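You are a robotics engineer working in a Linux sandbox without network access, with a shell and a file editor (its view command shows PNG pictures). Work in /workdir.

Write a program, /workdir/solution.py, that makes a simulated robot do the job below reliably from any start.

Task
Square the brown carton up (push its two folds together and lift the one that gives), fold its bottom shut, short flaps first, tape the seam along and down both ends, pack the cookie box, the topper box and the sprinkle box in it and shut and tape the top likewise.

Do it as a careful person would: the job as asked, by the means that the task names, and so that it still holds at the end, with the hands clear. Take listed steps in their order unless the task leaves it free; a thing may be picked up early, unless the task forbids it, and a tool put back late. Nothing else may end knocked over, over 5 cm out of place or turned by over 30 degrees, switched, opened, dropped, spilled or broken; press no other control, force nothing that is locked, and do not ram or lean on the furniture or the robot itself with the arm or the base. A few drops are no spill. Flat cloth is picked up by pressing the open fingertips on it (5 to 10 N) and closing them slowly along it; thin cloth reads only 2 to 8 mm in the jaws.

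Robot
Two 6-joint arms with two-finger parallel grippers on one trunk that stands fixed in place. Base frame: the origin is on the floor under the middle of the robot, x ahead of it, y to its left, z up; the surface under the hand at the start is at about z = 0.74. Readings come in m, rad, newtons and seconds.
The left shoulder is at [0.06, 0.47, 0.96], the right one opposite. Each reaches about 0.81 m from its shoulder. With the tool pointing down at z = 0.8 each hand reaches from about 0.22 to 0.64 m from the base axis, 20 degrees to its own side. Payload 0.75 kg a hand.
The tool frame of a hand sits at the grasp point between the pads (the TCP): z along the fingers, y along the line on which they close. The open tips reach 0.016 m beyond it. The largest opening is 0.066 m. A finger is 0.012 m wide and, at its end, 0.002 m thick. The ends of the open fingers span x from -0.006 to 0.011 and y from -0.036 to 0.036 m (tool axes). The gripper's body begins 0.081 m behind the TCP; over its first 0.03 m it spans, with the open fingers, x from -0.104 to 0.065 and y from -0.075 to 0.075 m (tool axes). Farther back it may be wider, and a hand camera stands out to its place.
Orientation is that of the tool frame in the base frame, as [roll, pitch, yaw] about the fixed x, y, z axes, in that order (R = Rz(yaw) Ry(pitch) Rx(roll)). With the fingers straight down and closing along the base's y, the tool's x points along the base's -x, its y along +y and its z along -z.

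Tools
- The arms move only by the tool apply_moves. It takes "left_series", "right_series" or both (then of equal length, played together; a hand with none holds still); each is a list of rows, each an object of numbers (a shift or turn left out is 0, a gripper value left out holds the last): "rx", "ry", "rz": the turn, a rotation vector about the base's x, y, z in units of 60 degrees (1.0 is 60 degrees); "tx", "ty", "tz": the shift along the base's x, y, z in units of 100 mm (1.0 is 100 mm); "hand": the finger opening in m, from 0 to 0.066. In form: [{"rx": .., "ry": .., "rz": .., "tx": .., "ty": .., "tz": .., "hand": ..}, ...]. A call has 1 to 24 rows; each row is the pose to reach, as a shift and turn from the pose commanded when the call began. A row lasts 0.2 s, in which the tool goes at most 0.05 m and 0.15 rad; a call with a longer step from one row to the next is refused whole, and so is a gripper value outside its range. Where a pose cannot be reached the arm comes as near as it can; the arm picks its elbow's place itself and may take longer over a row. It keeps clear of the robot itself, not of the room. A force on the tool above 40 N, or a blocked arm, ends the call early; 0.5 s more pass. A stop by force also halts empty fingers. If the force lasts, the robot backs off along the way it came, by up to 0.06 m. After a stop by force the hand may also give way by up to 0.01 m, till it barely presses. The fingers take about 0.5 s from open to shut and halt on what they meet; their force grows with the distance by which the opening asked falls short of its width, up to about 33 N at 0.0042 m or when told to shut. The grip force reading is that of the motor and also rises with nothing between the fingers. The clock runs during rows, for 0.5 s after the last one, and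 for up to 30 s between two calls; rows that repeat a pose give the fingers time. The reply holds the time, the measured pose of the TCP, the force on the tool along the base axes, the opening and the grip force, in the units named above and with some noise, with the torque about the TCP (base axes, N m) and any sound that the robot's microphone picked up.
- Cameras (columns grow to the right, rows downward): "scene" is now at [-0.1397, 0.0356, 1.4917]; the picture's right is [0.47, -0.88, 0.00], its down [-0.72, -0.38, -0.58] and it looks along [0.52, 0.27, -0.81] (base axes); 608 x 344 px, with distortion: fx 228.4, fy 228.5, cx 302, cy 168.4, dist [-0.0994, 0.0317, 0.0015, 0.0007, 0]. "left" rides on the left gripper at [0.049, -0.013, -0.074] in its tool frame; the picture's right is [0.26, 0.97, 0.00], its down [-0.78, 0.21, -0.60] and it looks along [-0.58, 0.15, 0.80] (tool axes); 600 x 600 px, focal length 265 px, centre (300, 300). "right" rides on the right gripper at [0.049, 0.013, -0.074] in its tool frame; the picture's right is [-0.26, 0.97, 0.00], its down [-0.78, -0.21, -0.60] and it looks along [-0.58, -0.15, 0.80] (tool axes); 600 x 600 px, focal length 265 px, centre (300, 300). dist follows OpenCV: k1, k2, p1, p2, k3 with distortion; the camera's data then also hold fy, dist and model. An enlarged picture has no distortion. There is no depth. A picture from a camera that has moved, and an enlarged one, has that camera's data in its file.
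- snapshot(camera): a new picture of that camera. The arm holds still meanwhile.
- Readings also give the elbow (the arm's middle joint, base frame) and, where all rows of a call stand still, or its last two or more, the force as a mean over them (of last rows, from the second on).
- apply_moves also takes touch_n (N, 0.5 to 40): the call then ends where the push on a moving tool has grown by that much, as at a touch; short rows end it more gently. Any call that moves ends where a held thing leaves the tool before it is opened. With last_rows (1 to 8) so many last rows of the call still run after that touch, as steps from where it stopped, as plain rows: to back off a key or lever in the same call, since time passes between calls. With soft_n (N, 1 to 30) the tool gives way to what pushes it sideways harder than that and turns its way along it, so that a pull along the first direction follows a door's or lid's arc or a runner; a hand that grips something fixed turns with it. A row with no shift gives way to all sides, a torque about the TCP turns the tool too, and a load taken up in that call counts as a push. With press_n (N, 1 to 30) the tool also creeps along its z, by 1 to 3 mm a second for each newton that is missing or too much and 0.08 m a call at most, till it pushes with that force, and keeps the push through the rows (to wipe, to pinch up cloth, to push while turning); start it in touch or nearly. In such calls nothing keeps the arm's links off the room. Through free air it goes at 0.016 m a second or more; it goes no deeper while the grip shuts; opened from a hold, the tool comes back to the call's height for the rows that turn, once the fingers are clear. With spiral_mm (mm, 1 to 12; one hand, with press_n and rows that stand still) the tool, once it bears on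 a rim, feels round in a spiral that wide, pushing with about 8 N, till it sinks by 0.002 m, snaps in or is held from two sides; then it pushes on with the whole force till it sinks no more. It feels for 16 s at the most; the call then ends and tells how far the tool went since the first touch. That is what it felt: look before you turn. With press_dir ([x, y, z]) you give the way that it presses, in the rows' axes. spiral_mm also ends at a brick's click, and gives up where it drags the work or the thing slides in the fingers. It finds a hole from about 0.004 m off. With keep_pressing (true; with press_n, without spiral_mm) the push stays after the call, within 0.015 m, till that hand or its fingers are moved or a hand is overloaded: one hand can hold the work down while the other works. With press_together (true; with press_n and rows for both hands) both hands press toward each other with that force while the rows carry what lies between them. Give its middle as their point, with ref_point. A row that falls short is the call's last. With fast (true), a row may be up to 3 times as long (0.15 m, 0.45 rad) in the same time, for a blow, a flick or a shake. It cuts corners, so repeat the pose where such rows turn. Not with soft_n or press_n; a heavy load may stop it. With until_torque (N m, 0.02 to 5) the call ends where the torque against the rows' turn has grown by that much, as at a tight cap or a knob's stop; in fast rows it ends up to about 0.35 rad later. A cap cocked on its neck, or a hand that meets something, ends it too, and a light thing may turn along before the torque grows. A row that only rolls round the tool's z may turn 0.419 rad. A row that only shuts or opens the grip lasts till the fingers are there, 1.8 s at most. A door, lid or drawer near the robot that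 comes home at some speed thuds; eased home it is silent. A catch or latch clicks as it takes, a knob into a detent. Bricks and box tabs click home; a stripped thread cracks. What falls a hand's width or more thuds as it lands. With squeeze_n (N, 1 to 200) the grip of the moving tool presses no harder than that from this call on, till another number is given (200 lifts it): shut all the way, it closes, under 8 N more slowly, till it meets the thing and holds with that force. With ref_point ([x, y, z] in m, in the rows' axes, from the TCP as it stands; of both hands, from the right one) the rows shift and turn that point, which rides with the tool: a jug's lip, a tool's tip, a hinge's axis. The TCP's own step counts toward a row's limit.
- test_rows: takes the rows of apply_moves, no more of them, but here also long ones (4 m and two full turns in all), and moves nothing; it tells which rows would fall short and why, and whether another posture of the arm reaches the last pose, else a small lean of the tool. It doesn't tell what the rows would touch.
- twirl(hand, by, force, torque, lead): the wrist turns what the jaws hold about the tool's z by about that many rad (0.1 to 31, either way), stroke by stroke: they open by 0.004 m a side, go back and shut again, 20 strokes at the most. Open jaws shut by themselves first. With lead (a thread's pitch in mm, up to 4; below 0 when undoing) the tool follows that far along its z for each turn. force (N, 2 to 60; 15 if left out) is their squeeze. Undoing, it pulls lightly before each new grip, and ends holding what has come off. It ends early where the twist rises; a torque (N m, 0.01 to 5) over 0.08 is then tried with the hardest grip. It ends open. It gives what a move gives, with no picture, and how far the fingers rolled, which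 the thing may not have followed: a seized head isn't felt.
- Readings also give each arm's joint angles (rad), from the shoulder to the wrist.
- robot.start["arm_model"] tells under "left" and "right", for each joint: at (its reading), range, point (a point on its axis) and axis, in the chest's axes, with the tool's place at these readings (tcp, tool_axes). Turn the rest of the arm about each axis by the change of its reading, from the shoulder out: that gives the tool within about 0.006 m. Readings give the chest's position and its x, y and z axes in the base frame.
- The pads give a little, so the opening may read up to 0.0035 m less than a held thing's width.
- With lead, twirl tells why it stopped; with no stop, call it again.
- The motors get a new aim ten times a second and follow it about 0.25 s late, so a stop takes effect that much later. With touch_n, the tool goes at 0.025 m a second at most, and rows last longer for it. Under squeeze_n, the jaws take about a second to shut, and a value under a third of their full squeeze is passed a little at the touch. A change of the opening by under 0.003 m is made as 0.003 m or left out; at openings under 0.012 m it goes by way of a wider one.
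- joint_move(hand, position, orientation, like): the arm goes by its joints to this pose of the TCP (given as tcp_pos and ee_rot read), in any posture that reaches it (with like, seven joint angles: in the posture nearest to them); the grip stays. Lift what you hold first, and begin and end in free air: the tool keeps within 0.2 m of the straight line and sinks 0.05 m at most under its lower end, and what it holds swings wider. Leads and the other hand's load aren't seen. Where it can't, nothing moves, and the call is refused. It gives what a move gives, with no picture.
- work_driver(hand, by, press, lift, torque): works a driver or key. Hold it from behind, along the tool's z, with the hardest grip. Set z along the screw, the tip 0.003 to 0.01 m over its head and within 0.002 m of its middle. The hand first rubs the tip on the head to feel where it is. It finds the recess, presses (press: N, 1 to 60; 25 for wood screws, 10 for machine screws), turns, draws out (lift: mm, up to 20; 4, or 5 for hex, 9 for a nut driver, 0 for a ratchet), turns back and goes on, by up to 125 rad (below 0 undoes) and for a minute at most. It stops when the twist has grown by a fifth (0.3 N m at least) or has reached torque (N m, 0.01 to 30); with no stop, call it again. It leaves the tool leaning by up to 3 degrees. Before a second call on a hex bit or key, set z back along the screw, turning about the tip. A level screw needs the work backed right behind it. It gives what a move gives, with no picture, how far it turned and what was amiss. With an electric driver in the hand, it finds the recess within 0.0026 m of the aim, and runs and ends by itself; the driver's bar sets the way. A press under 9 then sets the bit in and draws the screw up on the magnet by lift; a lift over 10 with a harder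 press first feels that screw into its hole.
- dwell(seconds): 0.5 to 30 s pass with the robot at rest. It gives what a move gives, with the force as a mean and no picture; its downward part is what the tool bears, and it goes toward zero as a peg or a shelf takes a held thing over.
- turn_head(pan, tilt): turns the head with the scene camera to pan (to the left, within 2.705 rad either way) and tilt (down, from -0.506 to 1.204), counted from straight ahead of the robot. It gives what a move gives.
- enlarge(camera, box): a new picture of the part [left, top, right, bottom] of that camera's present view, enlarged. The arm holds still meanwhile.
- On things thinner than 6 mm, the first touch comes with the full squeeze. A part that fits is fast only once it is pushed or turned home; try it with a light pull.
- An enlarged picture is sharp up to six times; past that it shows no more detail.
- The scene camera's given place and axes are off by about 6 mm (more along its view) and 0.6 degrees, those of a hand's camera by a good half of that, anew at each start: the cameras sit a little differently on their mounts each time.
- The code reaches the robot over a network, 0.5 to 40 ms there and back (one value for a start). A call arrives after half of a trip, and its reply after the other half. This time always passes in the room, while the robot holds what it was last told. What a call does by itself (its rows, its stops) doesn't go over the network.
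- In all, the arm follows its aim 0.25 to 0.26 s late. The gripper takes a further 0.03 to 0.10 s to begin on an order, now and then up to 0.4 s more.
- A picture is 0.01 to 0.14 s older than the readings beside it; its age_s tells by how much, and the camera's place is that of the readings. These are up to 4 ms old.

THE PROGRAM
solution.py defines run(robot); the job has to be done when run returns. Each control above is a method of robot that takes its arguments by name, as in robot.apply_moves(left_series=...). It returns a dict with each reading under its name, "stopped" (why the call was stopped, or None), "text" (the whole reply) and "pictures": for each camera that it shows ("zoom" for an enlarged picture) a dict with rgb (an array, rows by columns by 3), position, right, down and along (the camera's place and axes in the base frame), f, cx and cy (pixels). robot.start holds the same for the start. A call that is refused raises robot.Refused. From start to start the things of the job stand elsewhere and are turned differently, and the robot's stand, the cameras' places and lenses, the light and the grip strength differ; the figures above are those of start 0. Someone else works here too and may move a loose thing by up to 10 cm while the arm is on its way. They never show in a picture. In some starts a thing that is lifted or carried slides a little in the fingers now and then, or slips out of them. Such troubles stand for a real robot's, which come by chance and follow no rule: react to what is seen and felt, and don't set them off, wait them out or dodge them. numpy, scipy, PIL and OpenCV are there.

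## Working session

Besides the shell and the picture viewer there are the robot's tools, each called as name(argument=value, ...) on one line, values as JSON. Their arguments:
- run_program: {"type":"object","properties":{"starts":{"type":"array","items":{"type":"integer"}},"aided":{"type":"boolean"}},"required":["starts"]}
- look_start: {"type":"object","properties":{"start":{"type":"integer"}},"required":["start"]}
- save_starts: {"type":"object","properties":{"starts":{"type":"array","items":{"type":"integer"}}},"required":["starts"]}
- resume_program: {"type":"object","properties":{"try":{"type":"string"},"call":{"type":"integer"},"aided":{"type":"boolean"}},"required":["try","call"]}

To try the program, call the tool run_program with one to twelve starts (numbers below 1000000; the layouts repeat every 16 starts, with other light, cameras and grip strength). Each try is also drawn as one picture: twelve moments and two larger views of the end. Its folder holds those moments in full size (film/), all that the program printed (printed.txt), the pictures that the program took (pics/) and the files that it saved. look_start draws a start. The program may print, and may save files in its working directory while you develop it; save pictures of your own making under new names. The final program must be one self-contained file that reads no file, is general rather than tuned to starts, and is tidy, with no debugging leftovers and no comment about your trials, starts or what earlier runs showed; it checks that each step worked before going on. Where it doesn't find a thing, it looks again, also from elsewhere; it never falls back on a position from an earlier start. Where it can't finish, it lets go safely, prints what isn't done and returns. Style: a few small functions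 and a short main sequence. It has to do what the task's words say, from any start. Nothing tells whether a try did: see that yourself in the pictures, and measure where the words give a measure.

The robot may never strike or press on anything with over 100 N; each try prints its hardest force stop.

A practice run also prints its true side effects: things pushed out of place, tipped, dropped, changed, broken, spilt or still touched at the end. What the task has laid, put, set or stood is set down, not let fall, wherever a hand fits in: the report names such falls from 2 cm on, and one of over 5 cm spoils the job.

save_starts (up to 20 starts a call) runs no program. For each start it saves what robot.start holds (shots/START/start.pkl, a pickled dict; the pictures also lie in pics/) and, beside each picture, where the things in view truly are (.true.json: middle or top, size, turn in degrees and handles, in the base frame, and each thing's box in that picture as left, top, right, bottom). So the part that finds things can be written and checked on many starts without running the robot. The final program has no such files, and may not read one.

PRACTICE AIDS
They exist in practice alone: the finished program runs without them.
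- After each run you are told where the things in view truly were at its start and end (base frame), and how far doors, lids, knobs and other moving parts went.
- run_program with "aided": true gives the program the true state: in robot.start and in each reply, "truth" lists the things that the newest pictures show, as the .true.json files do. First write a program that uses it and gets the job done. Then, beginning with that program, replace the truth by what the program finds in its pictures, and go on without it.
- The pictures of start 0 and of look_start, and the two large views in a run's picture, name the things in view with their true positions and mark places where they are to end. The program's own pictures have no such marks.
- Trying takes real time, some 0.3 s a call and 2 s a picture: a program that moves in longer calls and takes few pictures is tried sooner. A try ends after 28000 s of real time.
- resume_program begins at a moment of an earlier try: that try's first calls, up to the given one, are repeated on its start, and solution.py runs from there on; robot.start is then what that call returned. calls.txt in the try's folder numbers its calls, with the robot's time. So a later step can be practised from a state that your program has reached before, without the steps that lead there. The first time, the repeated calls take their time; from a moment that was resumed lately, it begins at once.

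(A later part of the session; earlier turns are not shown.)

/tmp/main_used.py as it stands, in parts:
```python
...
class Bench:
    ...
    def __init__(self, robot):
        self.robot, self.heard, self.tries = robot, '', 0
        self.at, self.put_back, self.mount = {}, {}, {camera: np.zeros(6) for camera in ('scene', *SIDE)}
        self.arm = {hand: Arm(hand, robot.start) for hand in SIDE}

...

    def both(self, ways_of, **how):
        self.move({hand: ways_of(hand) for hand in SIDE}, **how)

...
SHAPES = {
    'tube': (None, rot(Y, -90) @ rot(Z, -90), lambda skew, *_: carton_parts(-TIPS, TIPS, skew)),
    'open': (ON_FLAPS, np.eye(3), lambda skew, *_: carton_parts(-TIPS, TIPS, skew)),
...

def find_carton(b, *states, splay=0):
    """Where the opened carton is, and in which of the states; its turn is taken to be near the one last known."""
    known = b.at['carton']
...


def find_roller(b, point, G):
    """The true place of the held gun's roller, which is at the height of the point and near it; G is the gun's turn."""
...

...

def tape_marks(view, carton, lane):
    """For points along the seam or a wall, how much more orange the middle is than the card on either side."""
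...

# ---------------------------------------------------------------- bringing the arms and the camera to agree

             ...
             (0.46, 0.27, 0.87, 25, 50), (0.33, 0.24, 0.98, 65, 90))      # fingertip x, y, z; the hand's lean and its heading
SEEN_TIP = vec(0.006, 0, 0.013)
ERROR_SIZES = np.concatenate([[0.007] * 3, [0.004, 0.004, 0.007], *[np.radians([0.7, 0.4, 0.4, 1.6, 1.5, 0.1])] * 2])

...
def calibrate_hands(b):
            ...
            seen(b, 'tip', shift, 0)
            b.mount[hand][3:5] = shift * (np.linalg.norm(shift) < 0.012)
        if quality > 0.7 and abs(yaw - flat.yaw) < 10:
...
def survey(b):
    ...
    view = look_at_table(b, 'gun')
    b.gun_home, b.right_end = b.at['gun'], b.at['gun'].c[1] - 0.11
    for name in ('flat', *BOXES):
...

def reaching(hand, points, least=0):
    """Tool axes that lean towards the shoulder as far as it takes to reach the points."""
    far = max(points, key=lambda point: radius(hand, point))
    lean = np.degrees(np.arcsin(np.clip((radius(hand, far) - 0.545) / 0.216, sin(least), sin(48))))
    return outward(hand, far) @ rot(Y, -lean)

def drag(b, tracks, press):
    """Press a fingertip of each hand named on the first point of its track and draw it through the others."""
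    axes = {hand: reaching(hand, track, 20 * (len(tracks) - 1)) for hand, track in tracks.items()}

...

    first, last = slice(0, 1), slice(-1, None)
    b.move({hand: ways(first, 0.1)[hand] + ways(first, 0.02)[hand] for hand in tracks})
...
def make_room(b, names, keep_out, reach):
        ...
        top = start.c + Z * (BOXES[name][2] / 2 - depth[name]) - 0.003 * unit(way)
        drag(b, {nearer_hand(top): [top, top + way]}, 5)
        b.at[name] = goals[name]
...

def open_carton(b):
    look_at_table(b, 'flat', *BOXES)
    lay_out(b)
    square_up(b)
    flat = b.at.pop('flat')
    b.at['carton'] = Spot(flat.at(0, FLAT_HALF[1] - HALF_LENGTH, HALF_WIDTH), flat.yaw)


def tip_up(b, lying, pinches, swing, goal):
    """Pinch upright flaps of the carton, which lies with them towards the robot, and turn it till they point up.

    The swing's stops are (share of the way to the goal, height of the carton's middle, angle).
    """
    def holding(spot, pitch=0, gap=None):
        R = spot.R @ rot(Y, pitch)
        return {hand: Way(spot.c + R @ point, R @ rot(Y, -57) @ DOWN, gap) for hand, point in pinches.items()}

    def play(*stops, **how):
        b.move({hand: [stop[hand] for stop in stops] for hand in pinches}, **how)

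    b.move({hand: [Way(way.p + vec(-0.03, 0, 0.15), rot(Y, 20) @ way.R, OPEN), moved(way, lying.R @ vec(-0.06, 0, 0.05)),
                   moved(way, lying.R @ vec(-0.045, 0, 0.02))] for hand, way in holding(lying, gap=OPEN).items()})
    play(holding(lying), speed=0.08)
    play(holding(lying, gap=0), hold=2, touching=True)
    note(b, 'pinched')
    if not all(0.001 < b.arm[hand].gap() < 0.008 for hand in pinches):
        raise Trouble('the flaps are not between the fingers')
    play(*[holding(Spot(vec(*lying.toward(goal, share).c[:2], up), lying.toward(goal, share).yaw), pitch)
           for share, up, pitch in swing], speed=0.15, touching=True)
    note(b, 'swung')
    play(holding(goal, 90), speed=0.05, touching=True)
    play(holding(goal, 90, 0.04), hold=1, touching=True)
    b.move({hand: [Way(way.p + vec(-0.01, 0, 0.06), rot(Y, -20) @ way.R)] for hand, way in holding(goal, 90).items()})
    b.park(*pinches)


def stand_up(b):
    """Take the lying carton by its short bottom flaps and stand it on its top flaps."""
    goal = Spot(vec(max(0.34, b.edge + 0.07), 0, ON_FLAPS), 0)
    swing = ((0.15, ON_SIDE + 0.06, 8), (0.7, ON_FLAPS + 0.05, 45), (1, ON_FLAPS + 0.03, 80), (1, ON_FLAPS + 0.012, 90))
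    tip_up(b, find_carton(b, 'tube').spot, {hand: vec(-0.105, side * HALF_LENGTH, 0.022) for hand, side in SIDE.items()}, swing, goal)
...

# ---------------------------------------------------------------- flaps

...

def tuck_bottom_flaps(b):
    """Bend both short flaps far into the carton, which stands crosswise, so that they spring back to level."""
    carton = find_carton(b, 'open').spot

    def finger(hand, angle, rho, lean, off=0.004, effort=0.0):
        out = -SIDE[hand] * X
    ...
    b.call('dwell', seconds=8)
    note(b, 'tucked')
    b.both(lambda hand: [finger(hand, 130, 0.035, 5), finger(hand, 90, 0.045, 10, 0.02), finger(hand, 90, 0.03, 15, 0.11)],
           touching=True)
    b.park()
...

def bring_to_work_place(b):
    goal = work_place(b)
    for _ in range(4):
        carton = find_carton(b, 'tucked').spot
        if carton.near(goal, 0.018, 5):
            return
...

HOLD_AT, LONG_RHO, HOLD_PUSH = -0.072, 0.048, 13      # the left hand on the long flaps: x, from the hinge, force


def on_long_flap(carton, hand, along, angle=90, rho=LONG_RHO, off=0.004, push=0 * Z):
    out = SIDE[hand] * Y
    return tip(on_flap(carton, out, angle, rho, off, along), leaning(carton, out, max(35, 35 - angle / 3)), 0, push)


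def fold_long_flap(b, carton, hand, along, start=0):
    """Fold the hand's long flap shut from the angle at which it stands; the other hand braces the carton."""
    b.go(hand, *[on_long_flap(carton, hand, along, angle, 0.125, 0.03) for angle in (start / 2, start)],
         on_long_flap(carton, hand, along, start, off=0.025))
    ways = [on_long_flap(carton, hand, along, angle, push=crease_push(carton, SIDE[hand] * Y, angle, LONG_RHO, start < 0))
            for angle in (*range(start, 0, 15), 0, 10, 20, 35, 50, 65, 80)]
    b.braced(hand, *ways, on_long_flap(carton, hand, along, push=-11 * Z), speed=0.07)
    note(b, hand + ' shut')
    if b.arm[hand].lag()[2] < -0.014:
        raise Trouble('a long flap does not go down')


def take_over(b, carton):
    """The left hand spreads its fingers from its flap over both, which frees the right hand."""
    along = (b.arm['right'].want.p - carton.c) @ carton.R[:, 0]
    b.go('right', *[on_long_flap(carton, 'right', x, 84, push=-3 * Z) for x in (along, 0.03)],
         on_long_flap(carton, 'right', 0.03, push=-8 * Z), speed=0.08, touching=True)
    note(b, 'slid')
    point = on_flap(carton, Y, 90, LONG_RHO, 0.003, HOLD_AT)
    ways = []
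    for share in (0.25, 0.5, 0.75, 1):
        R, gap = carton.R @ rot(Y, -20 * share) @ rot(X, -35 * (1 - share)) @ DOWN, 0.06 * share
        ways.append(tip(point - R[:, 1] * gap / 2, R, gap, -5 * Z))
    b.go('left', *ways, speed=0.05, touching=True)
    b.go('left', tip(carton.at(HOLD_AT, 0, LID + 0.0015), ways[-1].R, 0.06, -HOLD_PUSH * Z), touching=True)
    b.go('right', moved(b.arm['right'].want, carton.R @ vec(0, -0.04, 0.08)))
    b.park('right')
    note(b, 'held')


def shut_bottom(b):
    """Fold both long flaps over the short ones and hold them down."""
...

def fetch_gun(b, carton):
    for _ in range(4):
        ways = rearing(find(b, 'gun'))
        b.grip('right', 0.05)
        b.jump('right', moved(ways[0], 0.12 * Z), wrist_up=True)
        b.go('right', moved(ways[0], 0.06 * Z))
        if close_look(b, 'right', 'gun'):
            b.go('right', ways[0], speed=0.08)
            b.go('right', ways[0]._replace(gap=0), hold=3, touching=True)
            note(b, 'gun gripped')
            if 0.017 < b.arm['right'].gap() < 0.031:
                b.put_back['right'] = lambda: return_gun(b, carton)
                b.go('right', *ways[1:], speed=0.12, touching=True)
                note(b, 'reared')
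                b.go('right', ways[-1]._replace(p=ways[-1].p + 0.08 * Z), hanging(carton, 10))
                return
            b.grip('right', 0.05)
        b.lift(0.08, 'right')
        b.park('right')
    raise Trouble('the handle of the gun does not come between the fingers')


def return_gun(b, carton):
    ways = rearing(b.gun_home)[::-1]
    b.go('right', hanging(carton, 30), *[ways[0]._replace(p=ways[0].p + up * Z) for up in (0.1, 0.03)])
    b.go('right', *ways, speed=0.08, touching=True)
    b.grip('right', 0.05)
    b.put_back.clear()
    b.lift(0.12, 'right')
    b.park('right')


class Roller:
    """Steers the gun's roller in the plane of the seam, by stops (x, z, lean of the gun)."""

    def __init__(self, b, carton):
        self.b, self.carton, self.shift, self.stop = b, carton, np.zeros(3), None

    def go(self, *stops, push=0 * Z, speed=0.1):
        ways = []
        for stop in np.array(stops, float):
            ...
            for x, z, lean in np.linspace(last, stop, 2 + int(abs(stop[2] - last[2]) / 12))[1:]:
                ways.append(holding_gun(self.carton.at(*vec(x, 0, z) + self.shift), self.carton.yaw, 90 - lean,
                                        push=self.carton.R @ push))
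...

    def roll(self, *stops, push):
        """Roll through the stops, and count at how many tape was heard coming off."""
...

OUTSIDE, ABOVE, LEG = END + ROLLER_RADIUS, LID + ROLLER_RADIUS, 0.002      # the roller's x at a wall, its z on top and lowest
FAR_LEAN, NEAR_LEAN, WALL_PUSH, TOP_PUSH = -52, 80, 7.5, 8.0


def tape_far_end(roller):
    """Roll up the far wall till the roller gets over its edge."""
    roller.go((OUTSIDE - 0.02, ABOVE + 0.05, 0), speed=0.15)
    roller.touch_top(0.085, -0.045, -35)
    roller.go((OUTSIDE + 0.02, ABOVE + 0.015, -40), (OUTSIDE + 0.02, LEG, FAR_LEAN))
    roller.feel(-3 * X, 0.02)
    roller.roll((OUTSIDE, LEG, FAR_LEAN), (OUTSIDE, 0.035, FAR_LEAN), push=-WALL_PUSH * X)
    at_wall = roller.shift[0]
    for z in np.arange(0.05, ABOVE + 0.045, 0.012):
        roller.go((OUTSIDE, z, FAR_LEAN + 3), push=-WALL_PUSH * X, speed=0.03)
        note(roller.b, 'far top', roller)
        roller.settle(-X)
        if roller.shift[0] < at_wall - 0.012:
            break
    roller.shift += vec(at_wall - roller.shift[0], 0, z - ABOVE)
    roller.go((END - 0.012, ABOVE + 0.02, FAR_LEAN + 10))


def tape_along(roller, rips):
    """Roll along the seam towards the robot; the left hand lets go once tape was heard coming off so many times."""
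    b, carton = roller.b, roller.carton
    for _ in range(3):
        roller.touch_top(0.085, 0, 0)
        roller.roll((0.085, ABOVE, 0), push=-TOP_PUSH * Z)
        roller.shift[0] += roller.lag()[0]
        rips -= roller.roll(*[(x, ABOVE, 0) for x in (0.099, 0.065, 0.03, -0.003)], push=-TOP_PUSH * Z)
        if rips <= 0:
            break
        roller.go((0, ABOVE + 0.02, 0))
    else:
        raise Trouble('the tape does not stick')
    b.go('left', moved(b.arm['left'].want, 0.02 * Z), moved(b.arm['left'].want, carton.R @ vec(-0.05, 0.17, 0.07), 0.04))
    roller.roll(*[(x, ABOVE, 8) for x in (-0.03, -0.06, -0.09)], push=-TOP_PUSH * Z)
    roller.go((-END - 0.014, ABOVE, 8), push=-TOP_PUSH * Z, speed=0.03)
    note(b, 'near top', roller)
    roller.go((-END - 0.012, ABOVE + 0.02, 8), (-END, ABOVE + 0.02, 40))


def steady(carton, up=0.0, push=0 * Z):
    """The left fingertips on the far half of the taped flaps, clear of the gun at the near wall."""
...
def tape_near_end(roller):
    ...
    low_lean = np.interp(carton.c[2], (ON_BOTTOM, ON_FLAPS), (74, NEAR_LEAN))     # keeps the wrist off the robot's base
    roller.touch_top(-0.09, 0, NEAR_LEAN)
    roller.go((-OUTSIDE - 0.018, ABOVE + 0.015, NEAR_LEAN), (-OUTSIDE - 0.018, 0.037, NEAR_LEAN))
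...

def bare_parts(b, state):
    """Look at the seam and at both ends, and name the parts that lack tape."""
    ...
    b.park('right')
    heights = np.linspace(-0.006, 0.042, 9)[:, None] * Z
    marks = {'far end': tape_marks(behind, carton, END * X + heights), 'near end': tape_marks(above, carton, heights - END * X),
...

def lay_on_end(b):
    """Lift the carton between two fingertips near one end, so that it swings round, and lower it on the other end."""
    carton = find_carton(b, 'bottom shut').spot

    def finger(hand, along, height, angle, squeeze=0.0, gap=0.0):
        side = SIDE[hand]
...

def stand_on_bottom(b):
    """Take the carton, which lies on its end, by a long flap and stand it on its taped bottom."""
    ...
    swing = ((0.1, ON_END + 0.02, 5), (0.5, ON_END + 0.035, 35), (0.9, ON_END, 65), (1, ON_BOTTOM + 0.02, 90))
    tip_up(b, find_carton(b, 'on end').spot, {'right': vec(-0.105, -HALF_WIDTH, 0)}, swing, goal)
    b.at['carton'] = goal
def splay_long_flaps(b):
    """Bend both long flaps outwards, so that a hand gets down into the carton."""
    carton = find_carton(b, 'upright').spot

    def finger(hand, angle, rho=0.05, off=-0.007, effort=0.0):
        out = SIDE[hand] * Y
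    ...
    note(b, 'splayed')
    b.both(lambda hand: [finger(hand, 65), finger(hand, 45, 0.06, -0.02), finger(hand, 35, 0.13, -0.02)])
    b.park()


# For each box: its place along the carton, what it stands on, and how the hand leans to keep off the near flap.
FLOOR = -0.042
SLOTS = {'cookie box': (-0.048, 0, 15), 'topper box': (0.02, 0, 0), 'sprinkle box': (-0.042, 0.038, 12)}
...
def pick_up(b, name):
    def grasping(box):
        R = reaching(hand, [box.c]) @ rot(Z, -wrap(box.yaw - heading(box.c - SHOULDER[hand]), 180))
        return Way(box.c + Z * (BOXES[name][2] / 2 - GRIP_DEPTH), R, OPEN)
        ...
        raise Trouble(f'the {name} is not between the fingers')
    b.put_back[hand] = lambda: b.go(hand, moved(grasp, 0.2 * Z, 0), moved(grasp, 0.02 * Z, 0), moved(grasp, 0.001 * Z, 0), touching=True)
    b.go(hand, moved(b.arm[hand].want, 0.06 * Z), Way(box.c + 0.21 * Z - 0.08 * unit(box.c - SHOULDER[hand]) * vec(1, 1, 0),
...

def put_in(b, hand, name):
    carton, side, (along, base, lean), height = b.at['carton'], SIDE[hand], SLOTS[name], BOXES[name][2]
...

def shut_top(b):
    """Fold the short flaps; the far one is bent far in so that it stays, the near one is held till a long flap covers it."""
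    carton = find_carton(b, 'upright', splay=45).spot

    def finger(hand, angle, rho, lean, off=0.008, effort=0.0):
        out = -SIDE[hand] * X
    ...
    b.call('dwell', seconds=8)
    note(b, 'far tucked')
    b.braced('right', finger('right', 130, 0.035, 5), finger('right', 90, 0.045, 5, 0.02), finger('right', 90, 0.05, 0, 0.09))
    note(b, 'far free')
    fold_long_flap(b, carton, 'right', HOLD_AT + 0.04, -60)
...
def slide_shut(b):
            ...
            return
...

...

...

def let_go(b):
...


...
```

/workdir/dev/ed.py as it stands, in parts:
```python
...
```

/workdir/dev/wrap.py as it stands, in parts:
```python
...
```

View /workdir/v/a.png

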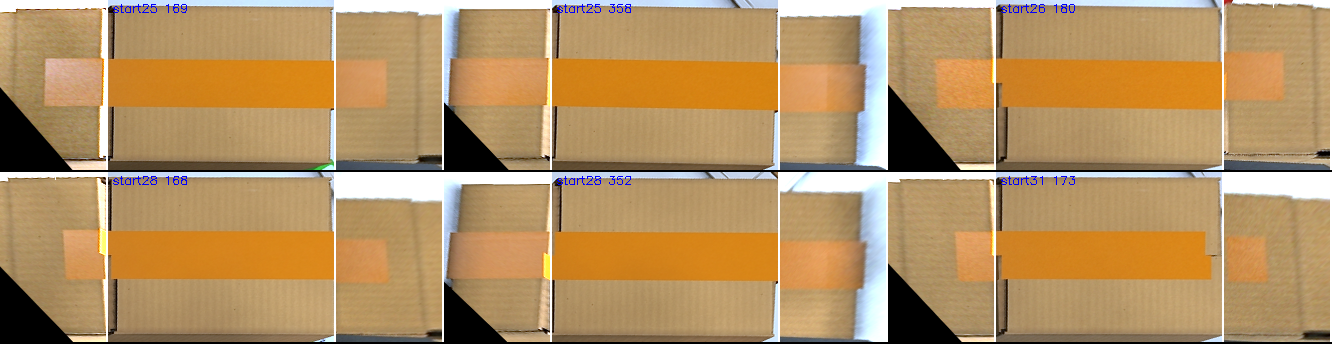

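```bash
cd /workdir/dev; cat > e4.py <<'EOF'
from ed import *
A,C,D,E,F,G=['src/'+n+'.py' for n in('a_core','c_see','d_steps','e_tape','f_top','g_main')]
# ---- core
sub(A,"""        self.at, self.put_back, self.mount = {}, {}, {camera: np.zeros(6) for camera in ('scene', *SIDE)}
""","""        self.at, self.mount = {}, {camera: np.zeros(6) for camera in ('scene', *SIDE)}
        self.splay = 0              # how far the long top flaps stand outwards
        self.holding = False        # whether the left hand holds the flaps shut
        self.put_down = None        # how to put down what a hand carries
""")
sub(A,"""    def both(self, ways_of, **how):""","""    def expect_near(self, distance, trouble, *hands):
        if any(np.linalg.norm(self.arm[hand].lag()) > distance for hand in hands or SIDE):
            raise Trouble(trouble)

    def both(self, ways_of, **how):""")
# ---- vision
sub(C,"'tube': (None, rot(Y, -90) @ rot(Z, -90),","'tube': (None, rot(X, -90),")
cut(C,"def find_carton(","def find_roller(",'''def fit_carton(b, view, state, places, turns):
    known = b.at['carton']
    guesses = [(*place[:2], known.yaw + yaw, 0, -b.splay, -b.splay) for place in places for yaw in turns]
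    (x, y, yaw, skew, *flaps), quality = view.fit(carton_model(state), guesses, (0.01, 0.01, 4, 4, 8, 8),
                                                 (DARK, RED, BLUE, GREEN), held_back=(0, 0, 0, 5, 5, 5))
    return Sight(state, Spot(vec(x, y, SHAPES[state][0] or ON_SIDE), known.yaw + wrap(yaw - known.yaw, 180)), skew, flaps, quality)


def find_carton(b, *states):
    """Where the opened carton is, and in which of the states; the first of them is the one expected."""
    known = b.at['carton'].c
    for view in views(b, known, 0.2):
        sight = fit_carton(b, view, states[0], [known], [0])
        if sight.quality < 0.88:
            places = [known, *likely_places(b, view, (CARD,), 0.15, known[2])][:3]
            sight = max([fit_carton(b, view, state, places, (0, -45, 45, 90)) for state in states], key=lambda other: other.quality)
        seen(b, 'carton', sight, sight.quality)
        if sight.quality > 0.75:
            b.at['carton'] = sight.spot
            return sight
    raise Trouble('the carton is not seen as it should be: ' + ' or '.join(states))


def seen_inside(b, hand, name):
    """Whether the camera of a hand over the open carton sees the box in it."""
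    view, carton = hand_view(b, hand), b.at['carton']
    inside = carton.c + grid(np.linspace(-0.1, 0.1, 100), np.linspace(-0.07, 0.07, 70), 0) @ carton.R.T
    share = view.sample(view.colour == BOX_COLOURS[name], inside).mean()
    seen(b, 'inside', share, 0)
    return share > 0.008


''')
cut(C,"def tape_marks(","# ---------------------------------------------------------------- bringing",'''def shows_tape(view, carton, lane):
    """Whether at all these points of the seam or a wall the middle is redder and glossier than the card on either side."""
    def shade(*bands):
        ys = np.concatenate([np.linspace(*band, 8) for band in bands])
        points = carton.c + (lane[:, None] + ys[:, None] * Y) @ carton.R.T
        return np.median(view.sample(view.tint[..., 0] + 0.3 * view.light, points), 1)

    seen(b, 'tape', shade((-0.016, 0.016)) - shade((-0.06, -0.038), (0.038, 0.06)), 0)
    return np.min(shade((-0.016, 0.016)) - shade((-0.06, -0.038), (0.038, 0.06))) > 0.04


'''.replace("seen(b,","seen(0,"))
sub(C,"b.mount[hand][3:5] = shift * (np.linalg.norm(shift) < 0.012)","b.mount[hand][3:5] = (shift - TIP_SHIFT) * (np.linalg.norm(shift - TIP_SHIFT) < 0.012)")
sub(C,"SEEN_TIP = vec(0.006, 0, 0.013)\n","SEEN_TIP, TIP_SHIFT = vec(0.006, 0, 0.013), vec(0, 0.0034)      # the tip in the tool's frame; as the hand's own camera sees it\n")
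sub(C,"    b.gun_home, b.right_end = b.at['gun'], b.at['gun'].c[1] - 0.11","    b.gun_home, b.gun_out, b.right_end = b.at['gun'], False, b.at['gun'].c[1] - 0.11")
# ---- steps
cut(D,"    axes = {hand: reaching(hand, track","    first, last = slice",'''    def finger(hand, point, up, push):
        R = reaching(hand, [point], 20 * (len(tracks) - 1))
        return tip(point + (up + 0.009 * np.hypot(*R[:2, 2])) * Z, R, 0, push)

    def ways(part, up=0.0, force=0.0):
        return {hand: [finger(hand, point, up, force * (0.4 * unit(track[-1] - track[0]) * (len(track[part]) > 1) - Z))
                       for point in track[part]] for hand, track in tracks.items()}

''')
sub(D,'''def reaching(hand, points, least=0):
    """Tool axes that lean towards the shoulder as far as it takes to reach the points."""
    far = max(points, key=lambda point: radius(hand, point))
    lean = np.degrees(np.arcsin(np.clip((radius(hand, far) - 0.545) / 0.216, sin(least), sin(48))))
    return outward(hand, far) @ rot(Y, -lean)''','''def reaching(hand, point, least=0):
    """Tool axes that lean towards the shoulder as far as it takes to reach the point."""
    lean = np.degrees(np.arcsin(np.clip((radius(hand, point) - 0.545) / 0.216, sin(least), sin(48))))
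    return outward(hand, point) @ rot(Y, -lean)''')
sub(D,"reaching(hand, [point], 20","reaching(hand, point, 20")
sub(F,"reaching(hand, [box.c])","reaching(hand, box.c)")
sub(D,"{nearer_hand(top): [top, top + way]}","{nearer_hand(top): np.linspace(top, top + way, 4)}")
cut(D,"def open_carton(b):","# ---------------------------------------------------------------- flaps",'''def open_carton(b):
    if 'flat' in b.at:
        look_at_table(b, 'flat', *BOXES)
        lay_out(b)
        square_up(b)
        flat = b.at.pop('flat')
        b.at['carton'] = Spot(flat.at(0, FLAT_HALF[1] - HALF_LENGTH, HALF_WIDTH), flat.yaw - 90)
    if abs(find_carton(b, 'tube').skew) > 15:
        raise Trouble('the carton does not stay square')


def tip_up(b, lying, pinches, swing, goal):
    """Pinch upright flaps of the carton, which lies with them towards the robot, and turn it till they point up.

    The swing's stops are (share of the way to the goal, height of the carton's middle, angle).
    """
    def holding(spot, pitch=0, gap=None):
        R = spot.R @ rot(Y, pitch)
        return {hand: Way(spot.c + R @ point, R @ rot(Y, -57) @ DOWN, gap) for hand, point in pinches.items()}

    def play(*stops, **how):
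        b.move({hand: [stop[hand] for stop in stops] for hand in pinches}, **how)

    def swing_on():
        stops = [holding(Spot(vec(*lying.toward(goal, share).c[:2], up), lying.toward(goal, share).yaw), pitch)
                 for share, up, pitch in swing]
        nearest = np.argmax([np.trace(stop['right'].R.T @ b.arm['right'].want.R) for stop in stops])
        play(*stops[nearest:], speed=0.15, touching=True)
        note(b, 'swung')
        b.put_down = None
        play(holding(goal, 90), speed=0.05, touching=True)
        play(holding(goal, 90, 0.04), hold=1, touching=True)
        b.move({hand: [Way(way.p + vec(-0.01, 0, 0.06), rot(Y, -20) @ way.R)] for hand, way in holding(goal, 90).items()})

    b.move({hand: [Way(way.p + vec(-0.03, 0, 0.15), rot(Y, 20) @ way.R, OPEN), moved(way, lying.R @ vec(-0.06, 0, 0.05)),
                   moved(way, lying.R @ vec(-0.045, 0, 0.02))] for hand, way in holding(lying, gap=OPEN).items()})
    play(holding(lying), speed=0.08)
    play(holding(lying, gap=0), hold=2, touching=True)
    note(b, 'pinched')
    if not all(0.001 < b.arm[hand].gap() < 0.008 for hand in pinches):
        raise Trouble('the flaps are not between the fingers')
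    b.put_down = swing_on, *pinches
    swing_on()
    b.park(*pinches)


def tucking_place(b):
    return Spot(vec(max(0.34, b.edge + 0.07), 0, ON_FLAPS), -90)


def stand_on_flaps(b, carton):
    """Take the lying carton by its short bottom flaps and stand it on its top flaps."""
    swing = ((0.15, ON_SIDE + 0.06, 8), (0.7, ON_FLAPS + 0.05, 45), (1, ON_FLAPS + 0.03, 80), (1, ON_FLAPS + 0.012, 90))
    tip_up(b, Spot(carton.c, carton.yaw + 90), {hand: vec(-0.105, side * HALF_LENGTH, 0.022) for hand, side in SIDE.items()},
           swing, Spot(tucking_place(b).c, 0))
    b.at['carton'] = tucking_place(b)


def turn_carton(b, step, before, after):
    """Bring the carton from one way of standing to another, unless it is seen to be there already."""
    sight = find_carton(b, before, after)
    if sight.state == before:
        step(b, sight.spot)
        if find_carton(b, after, before).state != after:
            raise Trouble('the carton did not turn over')


''')
cut(D,"def tuck_bottom_flaps(b):","    def finger(hand, angle, rho, lean, off=0.004",'''def tuck_bottom_flaps(b):
    """Bend both short flaps far into the carton, which stands crosswise, so that they spring back to level."""
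    carton = bring(b, 'open', tucking_place(b), 0.03, 12)

''')
sub(D,"""    note(b, 'tucked')
""","""    note(b, 'tucked')
    b.expect_near(0.02, 'a short flap does not go down')
""")
cut(D,"def bring_to_work_place(b):","HOLD_AT, LONG_RHO",'''def bring(b, state, goal, distance, degrees):
    """See to it that the carton stands near the goal, and tell where it does."""
    for _ in range(4):
        carton = find_carton(b, state).spot
        if carton.near(goal, distance, degrees):
            return carton
        swing_round(b, carton, goal)
    raise Trouble('the carton does not follow the hand')


''')
cut(D,"def on_long_flap(","def take_over(",'''def on_long_flap(carton, hand, along, angle=90, rho=LONG_RHO, off=0.004, push=0 * Z):
    out = SIDE[hand] * Y
    return tip(on_flap(carton, out, angle, rho, off, along), leaning(carton, out, max(35, 35 - angle / 3)), 0, push)


def fold_long_flap(b, carton, hand, along, start=0):
    """Fold the hand's long flap shut from the angle at which it stands; the other hand braces the carton."""
    def folding(angle):
        rho = np.interp(angle, (35, 80), (LONG_RHO if start else 0.061, LONG_RHO))
        effort = np.interp(angle, (35, 65), (1.2 + 0.25 * b.tries, 1))
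        return on_long_flap(carton, hand, along, angle, rho, push=effort * crease_push(carton, SIDE[hand] * Y, angle, rho, start < 0))

    b.go(hand, *[on_long_flap(carton, hand, along, angle, 0.125, 0.03) for angle in (start / 2, start)],
         on_long_flap(carton, hand, along, start, LONG_RHO if start else 0.061, 0.025))
    b.braced(hand, *map(folding, (*range(start, 0, 15), 0, 10, 20, 35, 50, 65, 80)),
             on_long_flap(carton, hand, along, push=-11 * Z), speed=0.07)
    note(b, hand + ' shut')
    b.expect_near(0.018, 'a long flap does not go down', hand)


def hold_shut(b, carton):
    """The left hand presses both long flaps down, its fingers astride the seam."""
    pressing = tip(carton.at(HOLD_AT, 0, LID + 0.0015), carton.R @ rot(Y, -20) @ DOWN, 0.06, -HOLD_PUSH * Z)
    if not b.holding:
        b.go('left', moved(pressing, carton.R @ vec(0, 0.15, 0.1), OPEN), moved(pressing, 0.065 * Z, OPEN))
    b.go('left', pressing, speed=0.06, touching=True)
    b.holding = True


def release(b, carton):
    if b.holding:
        b.holding = False
        b.go('left', moved(b.arm['left'].want, 0.02 * Z), moved(b.arm['left'].want, carton.R @ vec(-0.05, 0.17, 0.07), 0.04))


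''')
cut(D,"    b.go('left', tip(carton.at(HOLD_AT, 0, LID + 0.0015), ways[-1].R","    b.go('right', moved(b.arm['right'].want, carton.R @ vec(0, -0.04, 0.08)))\n    b.park('right')\n    note(b, 'held')","""    b.holding, b.rips, b.bare = True, 0, list(TAPING)
    hold_shut(b, carton)
""")
sub(D,"""    carton = find_carton(b, 'tucked').spot
    pinch = Way""","""    carton = bring(b, 'tucked', work_place(b), 0.018 + 0.015 * b.tries, 5 + 4 * b.tries)
    pinch = Way""")
# ---- tape
cut(E,"def fetch_gun(b, carton):","class Roller:",'''def fetch_gun(b, carton):
    for _ in range(4):
        last, gun = b.at['gun'], find(b, 'gun')
        if not b.gun_out and not gun.near(last, 0.015, 8):
            b.gun_home = gun        # someone else has given it a new place
        ways = rearing(gun)
        b.grip('right', 0.05)
        b.jump('right', moved(ways[0], 0.12 * Z), wrist_up=True)
        b.go('right', moved(ways[0], 0.06 * Z))
        if close_look(b, 'right', 'gun'):
            b.go('right', ways[0], speed=0.08)
            b.gun_out = True
            b.go('right', ways[0]._replace(gap=0), hold=3, touching=True)
            note(b, 'gun gripped')
            if 0.017 < b.arm['right'].gap() < 0.031:
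                b.put_down = lambda: (b.lift(0.1, 'right'), return_gun(b, carton)), 'right'
                b.go('right', *ways[1:], speed=0.12, touching=True)
                note(b, 'reared')
                b.go('right', ways[-1]._replace(p=ways[-1].p + 0.08 * Z), hanging(carton, 10))
                return
            b.grip('right', 0.05)
        b.lift(0.08, 'right')
        b.park('right')
    raise Trouble('the handle of the gun does not come between the fingers')


def return_gun(b, carton):
    ways = rearing(b.gun_home)[::-1]
    b.go('right', hanging(carton, 30), *[ways[0]._replace(p=ways[0].p + up * Z) for up in (0.1, 0.03)])
    b.put_down = None
    b.go('right', *ways, speed=0.08, touching=True)
    b.grip('right', 0.05)
    b.lift(0.12, 'right')
    b.park('right')


def tidy_gun(b):
    """See that the gun lies where it belongs, and lay it there anew if it does not."""
    for _ in range(3):
        if find(b, 'gun').near(b.gun_home, 0.035, 20):
            b.gun_out = False
            return
        fetch_gun(b, b.at['carton'])
        return_gun(b, b.at['carton'])
    raise Trouble('the gun does not come to lie in its place')


''')
sub(E,"""        self.b, self.carton, self.shift, self.stop = b, carton, np.zeros(3), None

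    def go(self, *stops, push=0 * Z, speed=0.1):""","""        self.b, self.carton, self.shift, self.stop, self.askew = b, carton, np.zeros(3), None, 0
        self.go((OUTSIDE - 0.02, ABOVE + 0.05, 0), speed=0.15)

    def go(self, *stops, push=0 * Z, speed=0.1):""")
sub(E,"self.shift), self.carton.yaw, 90 - lean,","self.shift), self.carton.yaw + self.askew, 90 - lean,")
cut(E,"    def roll(self, *stops, push):","OUTSIDE, ABOVE, LEG =",'''    def press(self, stop, push):
        """Bear on the carton with the push, till the roller sinks no farther."""
        for _ in range(4):
            self.go(stop, push=push, speed=0.04)
            self.b.rips += 'rip' in self.b.heard
            note(self.b, 'press', self)
            if self.settle(push) < 0.005:
                return
        raise Trouble('the roller finds nothing to bear on')

    def roll(self, *stops, push):
        """Roll through the stops, and count at how many tape was heard coming off."""
        for stop in stops:
            self.go(stop, push=push, speed=0.04)
            self.b.rips += 'rip' in self.b.heard
            note(self.b, 'roll', self)
            if abs(self.settle(push)) > 0.02:
                raise Trouble('the roller has left the face of the carton')


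''')
sub(E,"FAR_LEAN, NEAR_LEAN, WALL_PUSH, TOP_PUSH = -52, 80, 7.5, 8.0","FAR_LEAN, NEAR_LEAN, FAR_PUSH, TOP_PUSH, NEAR_PUSH = -52, 80, -7.5 * X, -8 * Z, 6.5 * X")
cut(E,"def tape_far_end(roller):","def steady(",'''def tape_far_end(roller):
    """Roll up the far wall and on over its edge."""
    rips = roller.b.rips
    roller.touch_top(0.085, -0.045, -35)
    roller.go((OUTSIDE + 0.02, ABOVE + 0.015, -40), (OUTSIDE + 0.02, LEG, FAR_LEAN))
    roller.feel(-3 * X, 0.02)
    roller.press((OUTSIDE, LEG, FAR_LEAN), FAR_PUSH)
    roller.roll((OUTSIDE, 0.03, FAR_LEAN), push=FAR_PUSH)
    roller.go((OUTSIDE - 0.006, ABOVE + 0.04, FAR_LEAN + 3), push=FAR_PUSH, speed=0.03)
    note(roller.b, 'far top', roller)
    roller.go((END - 0.012, ABOVE + 0.045, FAR_LEAN + 10))
    roller.b.rips = rips        # only tape on the seam holds the flaps


def tape_along(roller):
    """Roll along the seam towards the robot; the left hand lets go once enough tape was heard coming off."""
    b = roller.b
    for _ in range(3):
        roller.touch_top(0.085, 0, 0)
        roller.press((0.085, ABOVE, 0), TOP_PUSH)
        roller.go((END + 0.006, ABOVE, 0), push=TOP_PUSH, speed=0.03)
        note(b, 'far edge', roller)
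        roller.go((END + 0.006, ABOVE + 0.015, 0), (0.09, ABOVE + 0.015, 0), (0.09, ABOVE + 0.003, 0))
        roller.press((0.09, ABOVE, 0), TOP_PUSH)
        roller.roll(*[(x, ABOVE, 0) for x in (0.06, 0.03, -0.003)], push=TOP_PUSH)
        if b.rips >= 3:
            break
        roller.go((0, ABOVE + 0.02, 0))
    else:
        raise Trouble('the tape does not stick')
    release(b, roller.carton)
    roller.roll(*[(x, ABOVE, 8) for x in (-0.03, -0.06, -0.09)], push=TOP_PUSH)
    roller.go((-END - 0.014, ABOVE, 8), push=TOP_PUSH, speed=0.03)
    note(b, 'near top', roller)
    roller.go((-END - 0.012, ABOVE + 0.02, 8), (-END, ABOVE + 0.02, 40))


''')
cut(E,"    roller.touch_top(-0.09, 0, NEAR_LEAN)","def bare_parts",'''    release(b, carton)
    roller.askew = 4        # the push twists the gun to the right in the fingers
    roller.touch_top(-0.09, 0, NEAR_LEAN)
    roller.shift[1] += 0.003
    roller.go((-OUTSIDE - 0.018, ABOVE + 0.015, NEAR_LEAN), (-OUTSIDE - 0.018, 0.037, NEAR_LEAN))
    roller.shift[2] += roller.lag()[2]
    b.go('left', steady(carton, 0.06), steady(carton, 0.015))
    b.go('left', steady(carton, 0, -13 * Z), speed=0.06, touching=True)
    roller.feel(3 * X, 0.018)
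    roller.press((-OUTSIDE, 0.037, NEAR_LEAN), NEAR_PUSH)
    roller.roll((-OUTSIDE, 0.02, NEAR_LEAN), (-OUTSIDE, LEG, low_lean), push=NEAR_PUSH)
    roller.go((-OUTSIDE - 0.012, LEG + 0.003, low_lean - 5), (-OUTSIDE - 0.025, LEG + 0.003, 30))
    roller.feel(4 * X, 0.02)
    note(b, 'cut', roller)
    roller.go((-OUTSIDE - 0.04, LEG + 0.003, 30), (-OUTSIDE - 0.04, ABOVE + 0.05, 30))


TAPING = {'far end': tape_far_end, 'seam': tape_along, 'near end': tape_near_end}


''')
cut(E,"    heights = np.linspace(-0.006",None,'''    legs, seam = np.linspace(0.016, 0.037, 4)[:, None] * Z, np.linspace(-0.103, 0.103, 24)[:, None] * X
    lanes = ((behind, legs + END * X), (above, seam + LID * Z), (above, legs - END * X))
    return [part for part, (view, lane) in zip(TAPING, lanes) if not shows_tape(view, carton, lane)]


def tape_parts(b, carton):
    if b.bare != ['near end']:
        hold_shut(b, carton)
    fetch_gun(b, carton)
    roller = Roller(b, carton)
    while b.bare:
        TAPING[b.bare[0]](roller)
        del b.bare[0]
    return_gun(b, carton)


def seal(b, state):
    """Tape the seam and both ends, look whether the tape is on, and go over what is still bare."""
    for _ in range(3):
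        if b.bare:
            tape_parts(b, find_carton(b, state).spot)
        release(b, b.at['carton'])
        b.lift(0.08, 'left')
        b.park('left')
        b.bare = bare_parts(b, state)
        if not b.bare:
            return
    print('Not done: the tape does not look whole on the', ' and the '.join(b.bare))
''')
# ---- top
sub(F,'''def lay_on_end(b):
    """Lift the carton between two fingertips near one end, so that it swings round, and lower it on the other end."""
    carton = find_carton(b, 'bottom shut').spot

''','''def lay_on_end(b, carton):
    """Lift the carton between two fingertips near one end, so that it swings round, and lower it on the other end."""
''')
sub(F,"def stand_on_bottom(b):","def stand_on_bottom(b, carton):")
sub(F,"tip_up(b, find_carton(b, 'on end').spot,","tip_up(b, carton,")
sub(F,"""    carton = find_carton(b, 'upright').spot

""","""    carton = bring(b, 'upright', packing_place(b), 0.025 + 0.02 * b.tries, 7 + 5 * b.tries)

""")
sub(F,"""finger(hand, 35, 0.13, -0.02)])
    b.park()
""","""finger(hand, 35, 0.13, -0.02)])
    b.park()
    b.splay = 45
    if max(find_carton(b, 'upright').flaps) > -28:
        raise Trouble('a long flap does not stay out')
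""")
sub(F,"b.put_back[hand] = lambda: b.go(hand, moved(grasp, 0.2 * Z, 0), moved(grasp, 0.02 * Z, 0), moved(grasp, 0.001 * Z, 0), touching=True)",
"b.put_down = lambda: (b.lift(0.1, hand), b.go(hand, *[moved(grasp, up * Z, 0) for up in (0.2, 0.02, 0.001)], touching=True)), hand")
cut(F,"def put_in(b, hand, name):","def shut_top(b):",'''def over_carton(b, hand, x, y, z, lean=0, gap=None):
    carton = b.at['carton']
    return Way(carton.at(x, SIDE[hand] * y, z), carton.R @ rot(Y, lean) @ rot(Z, -90 * SIDE[hand]) @ DOWN, gap)


def put_in(b, hand, name):
    (along, base, lean), (_, width, height) = SLOTS[name], BOXES[name]

    def over(x, y, bottom, lean=0):
        way = over_carton(b, hand, x, y, bottom + height / 2, lean)
        return moved(way, -way.R[:, 2] * (height / 2 - GRIP_DEPTH))

    b.go(hand, over(0, 0.2, 0.125), over(0, 0.08, 0.125), over(0, 0.012, 0.075))
    note(b, 'over')
    rest = FLOOR + base + width / 2 * sin(lean)
    b.go(hand, over(along / 3, 0, 0.06), over(along / 2, 0, rest + 0.035, lean / 2), over(along, 0, rest + 0.012, lean), speed=0.1)
    b.put_down = None
    b.go(hand, over(along, 0, rest - 0.001, lean), speed=0.04, touching=True)
    note(b, 'set down')
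    b.grip(hand, min(OPEN, width + 0.012))
    b.go(hand, over(along + 0.03 * sin(lean), 0, rest + 0.03, lean), speed=0.12)


def is_packed(b, hand, name):
    """Look into the carton with a hand that is in it or parked."""
    if b.arm[hand].want.p[2] > 1:
        b.go(hand, over_carton(b, hand, 0, 0.09, 0.16, gap=OPEN))
    b.go(hand, over_carton(b, hand, 0, 0.02, 0.11), speed=0.12)
    packed = seen_inside(b, hand, name)
    b.go(hand, over_carton(b, hand, 0, 0.09, 0.16))
    b.park(hand)
    return packed


def pack(b, name):
    find_carton(b, 'upright')
    if not (b.tries and is_packed(b, 'left', name)):
        find(b, name)
        make_room(b, [name], [(b.at['carton'], PACKING_ROOM)], PICKING_REACH)
        hand = pick_up(b, name)
        put_in(b, hand, name)
        if not is_packed(b, hand, name):
            raise Trouble(f'the {name} is not seen in the carton')
    del b.at[name]


''')
sub(F,"    carton = find_carton(b, 'upright', splay=45).spot\n\n    def finger(hand, angle, rho, lean, off=0.008","    carton = find_carton(b, 'upright').spot\n\n    def finger(hand, angle, rho, lean, off=0.008")
sub(F,"""    note(b, 'far tucked')
""","""    note(b, 'far tucked')
    b.expect_near(0.025, 'a short flap does not go down')
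""")
sub(F,"""        held = {'left': b.arm['left'].want,""","""        hold_shut(b, carton)
        held = {'left': b.arm['left'].want,""")
# ---- main
open('/workdir/'+G,'w').write('''

# ---------------------------------------------------------------- the job

def let_go(b):
    """Put down what is still carried, open the fingers and take the hands away, but for one that holds the flaps shut."""
    if b.put_down and any(b.arm[hand].gap() > 0.001 for hand in b.put_down[1:]):
        b.put_down[0]()
    b.put_down = None
    hands = ['right'] if b.holding else list(SIDE)
    for hand in hands:
        if b.arm[hand].gap() > 0.001:
            b.grip(hand, min(OPEN, b.arm[hand].gap() + 0.014))
    b.move({hand: [moved(b.arm[hand].want, max(0, 1.02 - b.arm[hand].want.p[2]) * Z)] for hand in hands})
    b.park(*hands)


def attempt(b, step, *arguments):
    """Try a step till it works, and tell whether it did."""
    for b.tries in range(5):
        try:
            if b.tries:
                let_go(b)
            step(b, *arguments)
            return True
        except (Trouble, b.robot.Refused) as trouble:
            print('Trouble:', trouble)
            note(b, 'trouble')
    return False


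JOB = (
    ('find the things', survey),
    ('square the carton up', open_carton),
    ('stand it bottom up', turn_carton, stand_on_flaps, 'tube', 'open'),
    ('fold the short bottom flaps', tuck_bottom_flaps),
    ('fold the long bottom flaps', shut_bottom),
    ('tape the bottom', seal, 'bottom shut'),
    ('put the gun down', tidy_gun),
    ('lay the carton on its end', turn_carton, lay_on_end, 'bottom shut', 'on end'),
    ('stand it on its bottom', turn_carton, stand_on_bottom, 'on end', 'upright'),
    ('spread the long top flaps', splay_long_flaps),
    *[(f'pack the {name}', pack, name) for name in BOXES],
    ('fold the top flaps', shut_top),
    ('slide the carton out', slide_shut),
    ('tape the top', seal, 'top shut'),
    ('put the gun back', tidy_gun),
)


def run(robot):
    b = Bench(robot)
    for number, (_, *step) in enumerate(JOB):
        if not attempt(b, *step):
            b.holding = False
            attempt(b, let_go)
            print('Not done:', '; '.join(what for what, *_ in JOB[number:]))
            return
    print('The carton is packed and taped.')
''')
EOF
python e4.py
cat > sol_main.py <<'EOF'
import sys; sys.path.insert(0,'/workdir/dev')
import wrap
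STOP='end'
NAMES='survey open stand tuck shut tape gun flip upright splay cookie topper sprinkle shut2 slide tape2 gun2'.split()
def run(robot):
    m=wrap.build('abcdefg'); wrap.hook(m)
    def att(f,*a):
        def g(b):
            if not m.attempt(b,f,*a): b.holding=False; m.attempt(b,m.let_go); raise m.Trouble('gave up')
        return g
    wrap.play(robot,m,[(n,att(*s[1:])) for n,s in zip(NAMES,m.JOB)]+[('end',None)],STOP)
EOF
cp sol_main.py ../solution.py
python - <<'EOF'
from ed import *
W='dev/wrap.py'
sub(W,"""    elif name=='tape': o=' '.join(k[:4]+str(np.round(x*100).astype(int)) for k,x in v.items())""","""    elif name=='tape': o=str(np.round(v*100).astype(int))
    elif name=='inside': o='%.3f'%v""")
sub(W,"*v.flaps.values(),q)","*v.flaps,q)")
sub(W,"if k not in('robot','put_back')}","if k not in('robot','put_down')}")
sub(W,"""print('\\n'.join([l[:170] for l in L if l.startswith(('FAIL','stop b')) or '!!' in l and 'heard' not in l][-4:])""","""print('\\n'.join([l[:110] for l in L if l.startswith(('FAIL','stop b','Trouble','Not done'))][-6:])""")
EOF
python - <<'EOF'
import sys,os; sys.path.insert(0,'/workdir/dev'); import wrap,numpy as np; os.chdir('/tmp'); m=wrap.build('abcdefg')
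print(np.round(m.rot(m.Z,90)@m.rot(m.Y,-90)@m.rot(m.Z,-90)),np.round(m.rot(m.X,-90)),np.round(m.rot(m.X,90)))
EOF
```

```text
[[ 1. -0. -0.]
 [-0.  0. -1.]
 [ 0.  1.  0.]] [[ 1.  0.  0.]
 [ 0.  0.  1.]
 [ 0. -1.  0.]] [[ 1.  0.  0.]
 [ 0.  0. -1.]
 [ 0.  1.  0.]]
```

```bash
cd /workdir; sed -i "s/'tube': (None, rot(X, -90),/'tube': (None, rot(X, 90),/" src/c_see.py; cat > dev/v9.py <<'EOF'
import sys; sys.path.insert(0,'/workdir/dev')
from vt import *
import types
def hv(d,h):
    a=m.Arm(h,d['read']); a.offset=d['off'][h]; read,true=a.as_read(),a.pose(); R=true.R@read.R.T; p=d['pic']
    return m.View({**p,'position':true.p+R@(p['position']-read.p),**{k:R@p[k] for k in('right','down','along')}},d['mount'][h]),a
for f in sorted(glob.glob('runs/061*/see/*_[lr].pkl')):
    if not any(k in f for k in('cookie','topper','sprinkle')): continue
    d=load(f); h='left' if f[-5]=='l' else 'right'; v,a=hv(d,h); c=m.Spot(*d['at']['carton'])
    if np.linalg.norm((a.pose().p-c.c)[:2])>.06: continue
    inside=c.c+m.grid(np.linspace(-.1,.1,100),np.linspace(-.07,.07,70),0)@c.R.T
    print(f[9:],[round(float(v.sample(v.colour==k,inside).mean()),3) for k in(m.RED,m.BLUE,m.GREEN)],(a.pose().p-c.c)[2].round(3))
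b=types.SimpleNamespace(at={},splay=0)
for r in('25','31'):
  for pat,right,wrong in(('*stand_z','tube','open'),('*tuck_z','open','tube'),('*flip_z','bottom shut','on end'),('*upright_z','on end','bottom shut'),('*upright_z','on end','upright'),('*splay_z','upright','on end')):
    f=sorted(glob.glob(f'runs/061_start{r}/see/{pat}.pkl'))[0]; d=load(f); v=m.View(d['pic'],d['mount']['scene']); c=m.Spot(*d['at']['carton'])
    if right=='tube': c=m.Spot(c.c,c.yaw-90)
    b.at['carton']=c; t=time.time(); o=[]
    for s in(right,wrong):
        k=m.fit_carton(b,v,s,[c.c],[0]); o.append('%s %.2f sk%.0f'%(s,k.quality,k.skew))
    t1=time.time(); places=[c.c,*m.likely_places(types.SimpleNamespace(right_end=-.4),v,(m.CARD,),.15,c.c[2])][:3]
    k=m.fit_carton(b,v,wrong,places,(0,-45,45,90)); print(r,o,'wide wrong %.2f'%k.quality,'t %.1f %.1f'%(t1-t,time.time()-t1))
EOF
python dev/v9.py
```

```text
start25/see/212_cookie_l.pkl [0.059, 0.003, 0.0] 0.109
start25/see/229_topper_l.pkl [0.059, 0.054, 0.0] 0.106
start25/see/252_sprinkle_r.pkl [0.024, 0.051, 0.061] 0.111
start26/see/224_cookie_l.pkl [0.058, 0.0, 0.0] 0.112
start26/see/241_topper_l.pkl [0.055, 0.049, 0.0] 0.107
start26/see/258_sprinkle_r.pkl [0.035, 0.053, 0.056] 0.111
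start28/see/211_cookie_l.pkl [0.062, 0.0, 0.0] 0.109
start28/see/228_topper_l.pkl [0.059, 0.053, 0.0] 0.107
start28/see/245_sprinkle_r.pkl [0.017, 0.053, 0.06] 0.11
start31/see/216_cookie_l.pkl [0.058, 0.0, 0.0] 0.111
start31/see/233_topper_l.pkl [0.062, 0.047, 0.0] 0.107
start31/see/251_sprinkle_r.pkl [0.031, 0.058, 0.071] 0.11
25 ['tube 0.99 sk3', 'open 0.82 sk9'] wide wrong 0.87 t 0.8 2.9
25 ['open 0.97 sk5', 'tube 0.68 sk1'] wide wrong 0.79 t 0.6 1.9
25 ['bottom shut 0.96 sk5', 'on end 0.86 sk-0'] wide wrong 0.86 t 0.6 2.5
25 ['on end 0.98 sk-0', 'bottom shut 0.73 sk4'] wide wrong 0.73 t 0.7 2.4
25 ['on end 0.98 sk-0', 'upright 0.92 sk-0'] wide wrong 0.92 t 1.8 9.2
25 ['upright 0.98 sk0', 'on end 0.91 sk-0'] wide wrong 0.91 t 1.7 3.0
31 ['tube 0.95 sk2', 'open 0.85 sk-3'] wide wrong 0.84 t 0.8 2.8
31 ['open 0.98 sk2', 'tube 0.66 sk0'] wide wrong 0.80 t 0.6 2.2
31 ['bottom shut 0.98 sk2', 'on end 0.81 sk-0'] wide wrong 0.81 t 0.7 3.1
31 ['on end 0.93 sk-0', 'bottom shut 0.57 sk5'] wide wrong 0.57 t 0.8 2.2
31 ['on end 0.93 sk-0', 'upright 0.72 sk-0'] wide wrong 0.75 t 2.0 9.2
31 ['upright 0.98 sk-0', 'on end 0.91 sk0'] wide wrong 0.91 t 1.7 2.6
```

```bash
cd /workdir/dev; python - <<'EOF'
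from ed import *
C='src/c_see.py'
cut(C,"        sight = fit_carton(b, view, states[0], [known], [0])","        seen(b, 'carton'",'''        for places, turns in (([known], [0]), ([known, *likely_places(b, view, (CARD,), 0.15, known[2])][:3], (0, -45, 45, 90))):
            sight = max((fit_carton(b, view, state, places, turns) for state in states), key=lambda other: other.quality)
            if sight.quality > 0.93:
                break
''')
sub(C,'"""Where the opened carton is, and in which of the states; the first of them is the one expected."""','"""Where the opened carton is, and in which of the states; its turn is taken to be near the one last known."""')
sub(C,"return share > 0.008","return share > 0.015")
sub('src/d_steps.py',"find_carton(b, after, before).state","find_carton(b, before, after).state")
EOF
cat > chk.py <<'EOF'
# undefined / unused global names in the built program
import sys,os,dis,builtins,types; sys.path.insert(0,'/workdir/dev'); import wrap; os.chdir('/tmp'); m=wrap.build('abcdefg')
used=set()
def walk(c):
    for i in dis.get_instructions(c):
        if i.opname in('LOAD_GLOBAL','LOAD_NAME'): used.add(i.argval)
        if i.opname in('LOAD_ATTR','LOAD_METHOD'): attrs.add(i.argval)
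    for k in c.co_consts:
        if isinstance(k,types.CodeType): walk(k)
attrs=set(); walk(compile(open('main_used.py').read(),'m','exec'))
print('undefined',[n for n in used if not hasattr(m,n) and not hasattr(builtins,n) and n not in('note','seen')])
print('unused',[n for n in vars(m) if n not in used and not n.startswith('__')],[k for c in vars(m).values() if isinstance(c,type) and c.__module__=='main' and not issubclass(c,tuple) for k in vars(c) if not k.startswith('__') and k not in attrs])
print(len(open('main_used.py').readlines()),'lines')
EOF
python chk.py
```

```text
undefined []
unused ['JOINT_RANGE', 'run'] []
1645 lines
```

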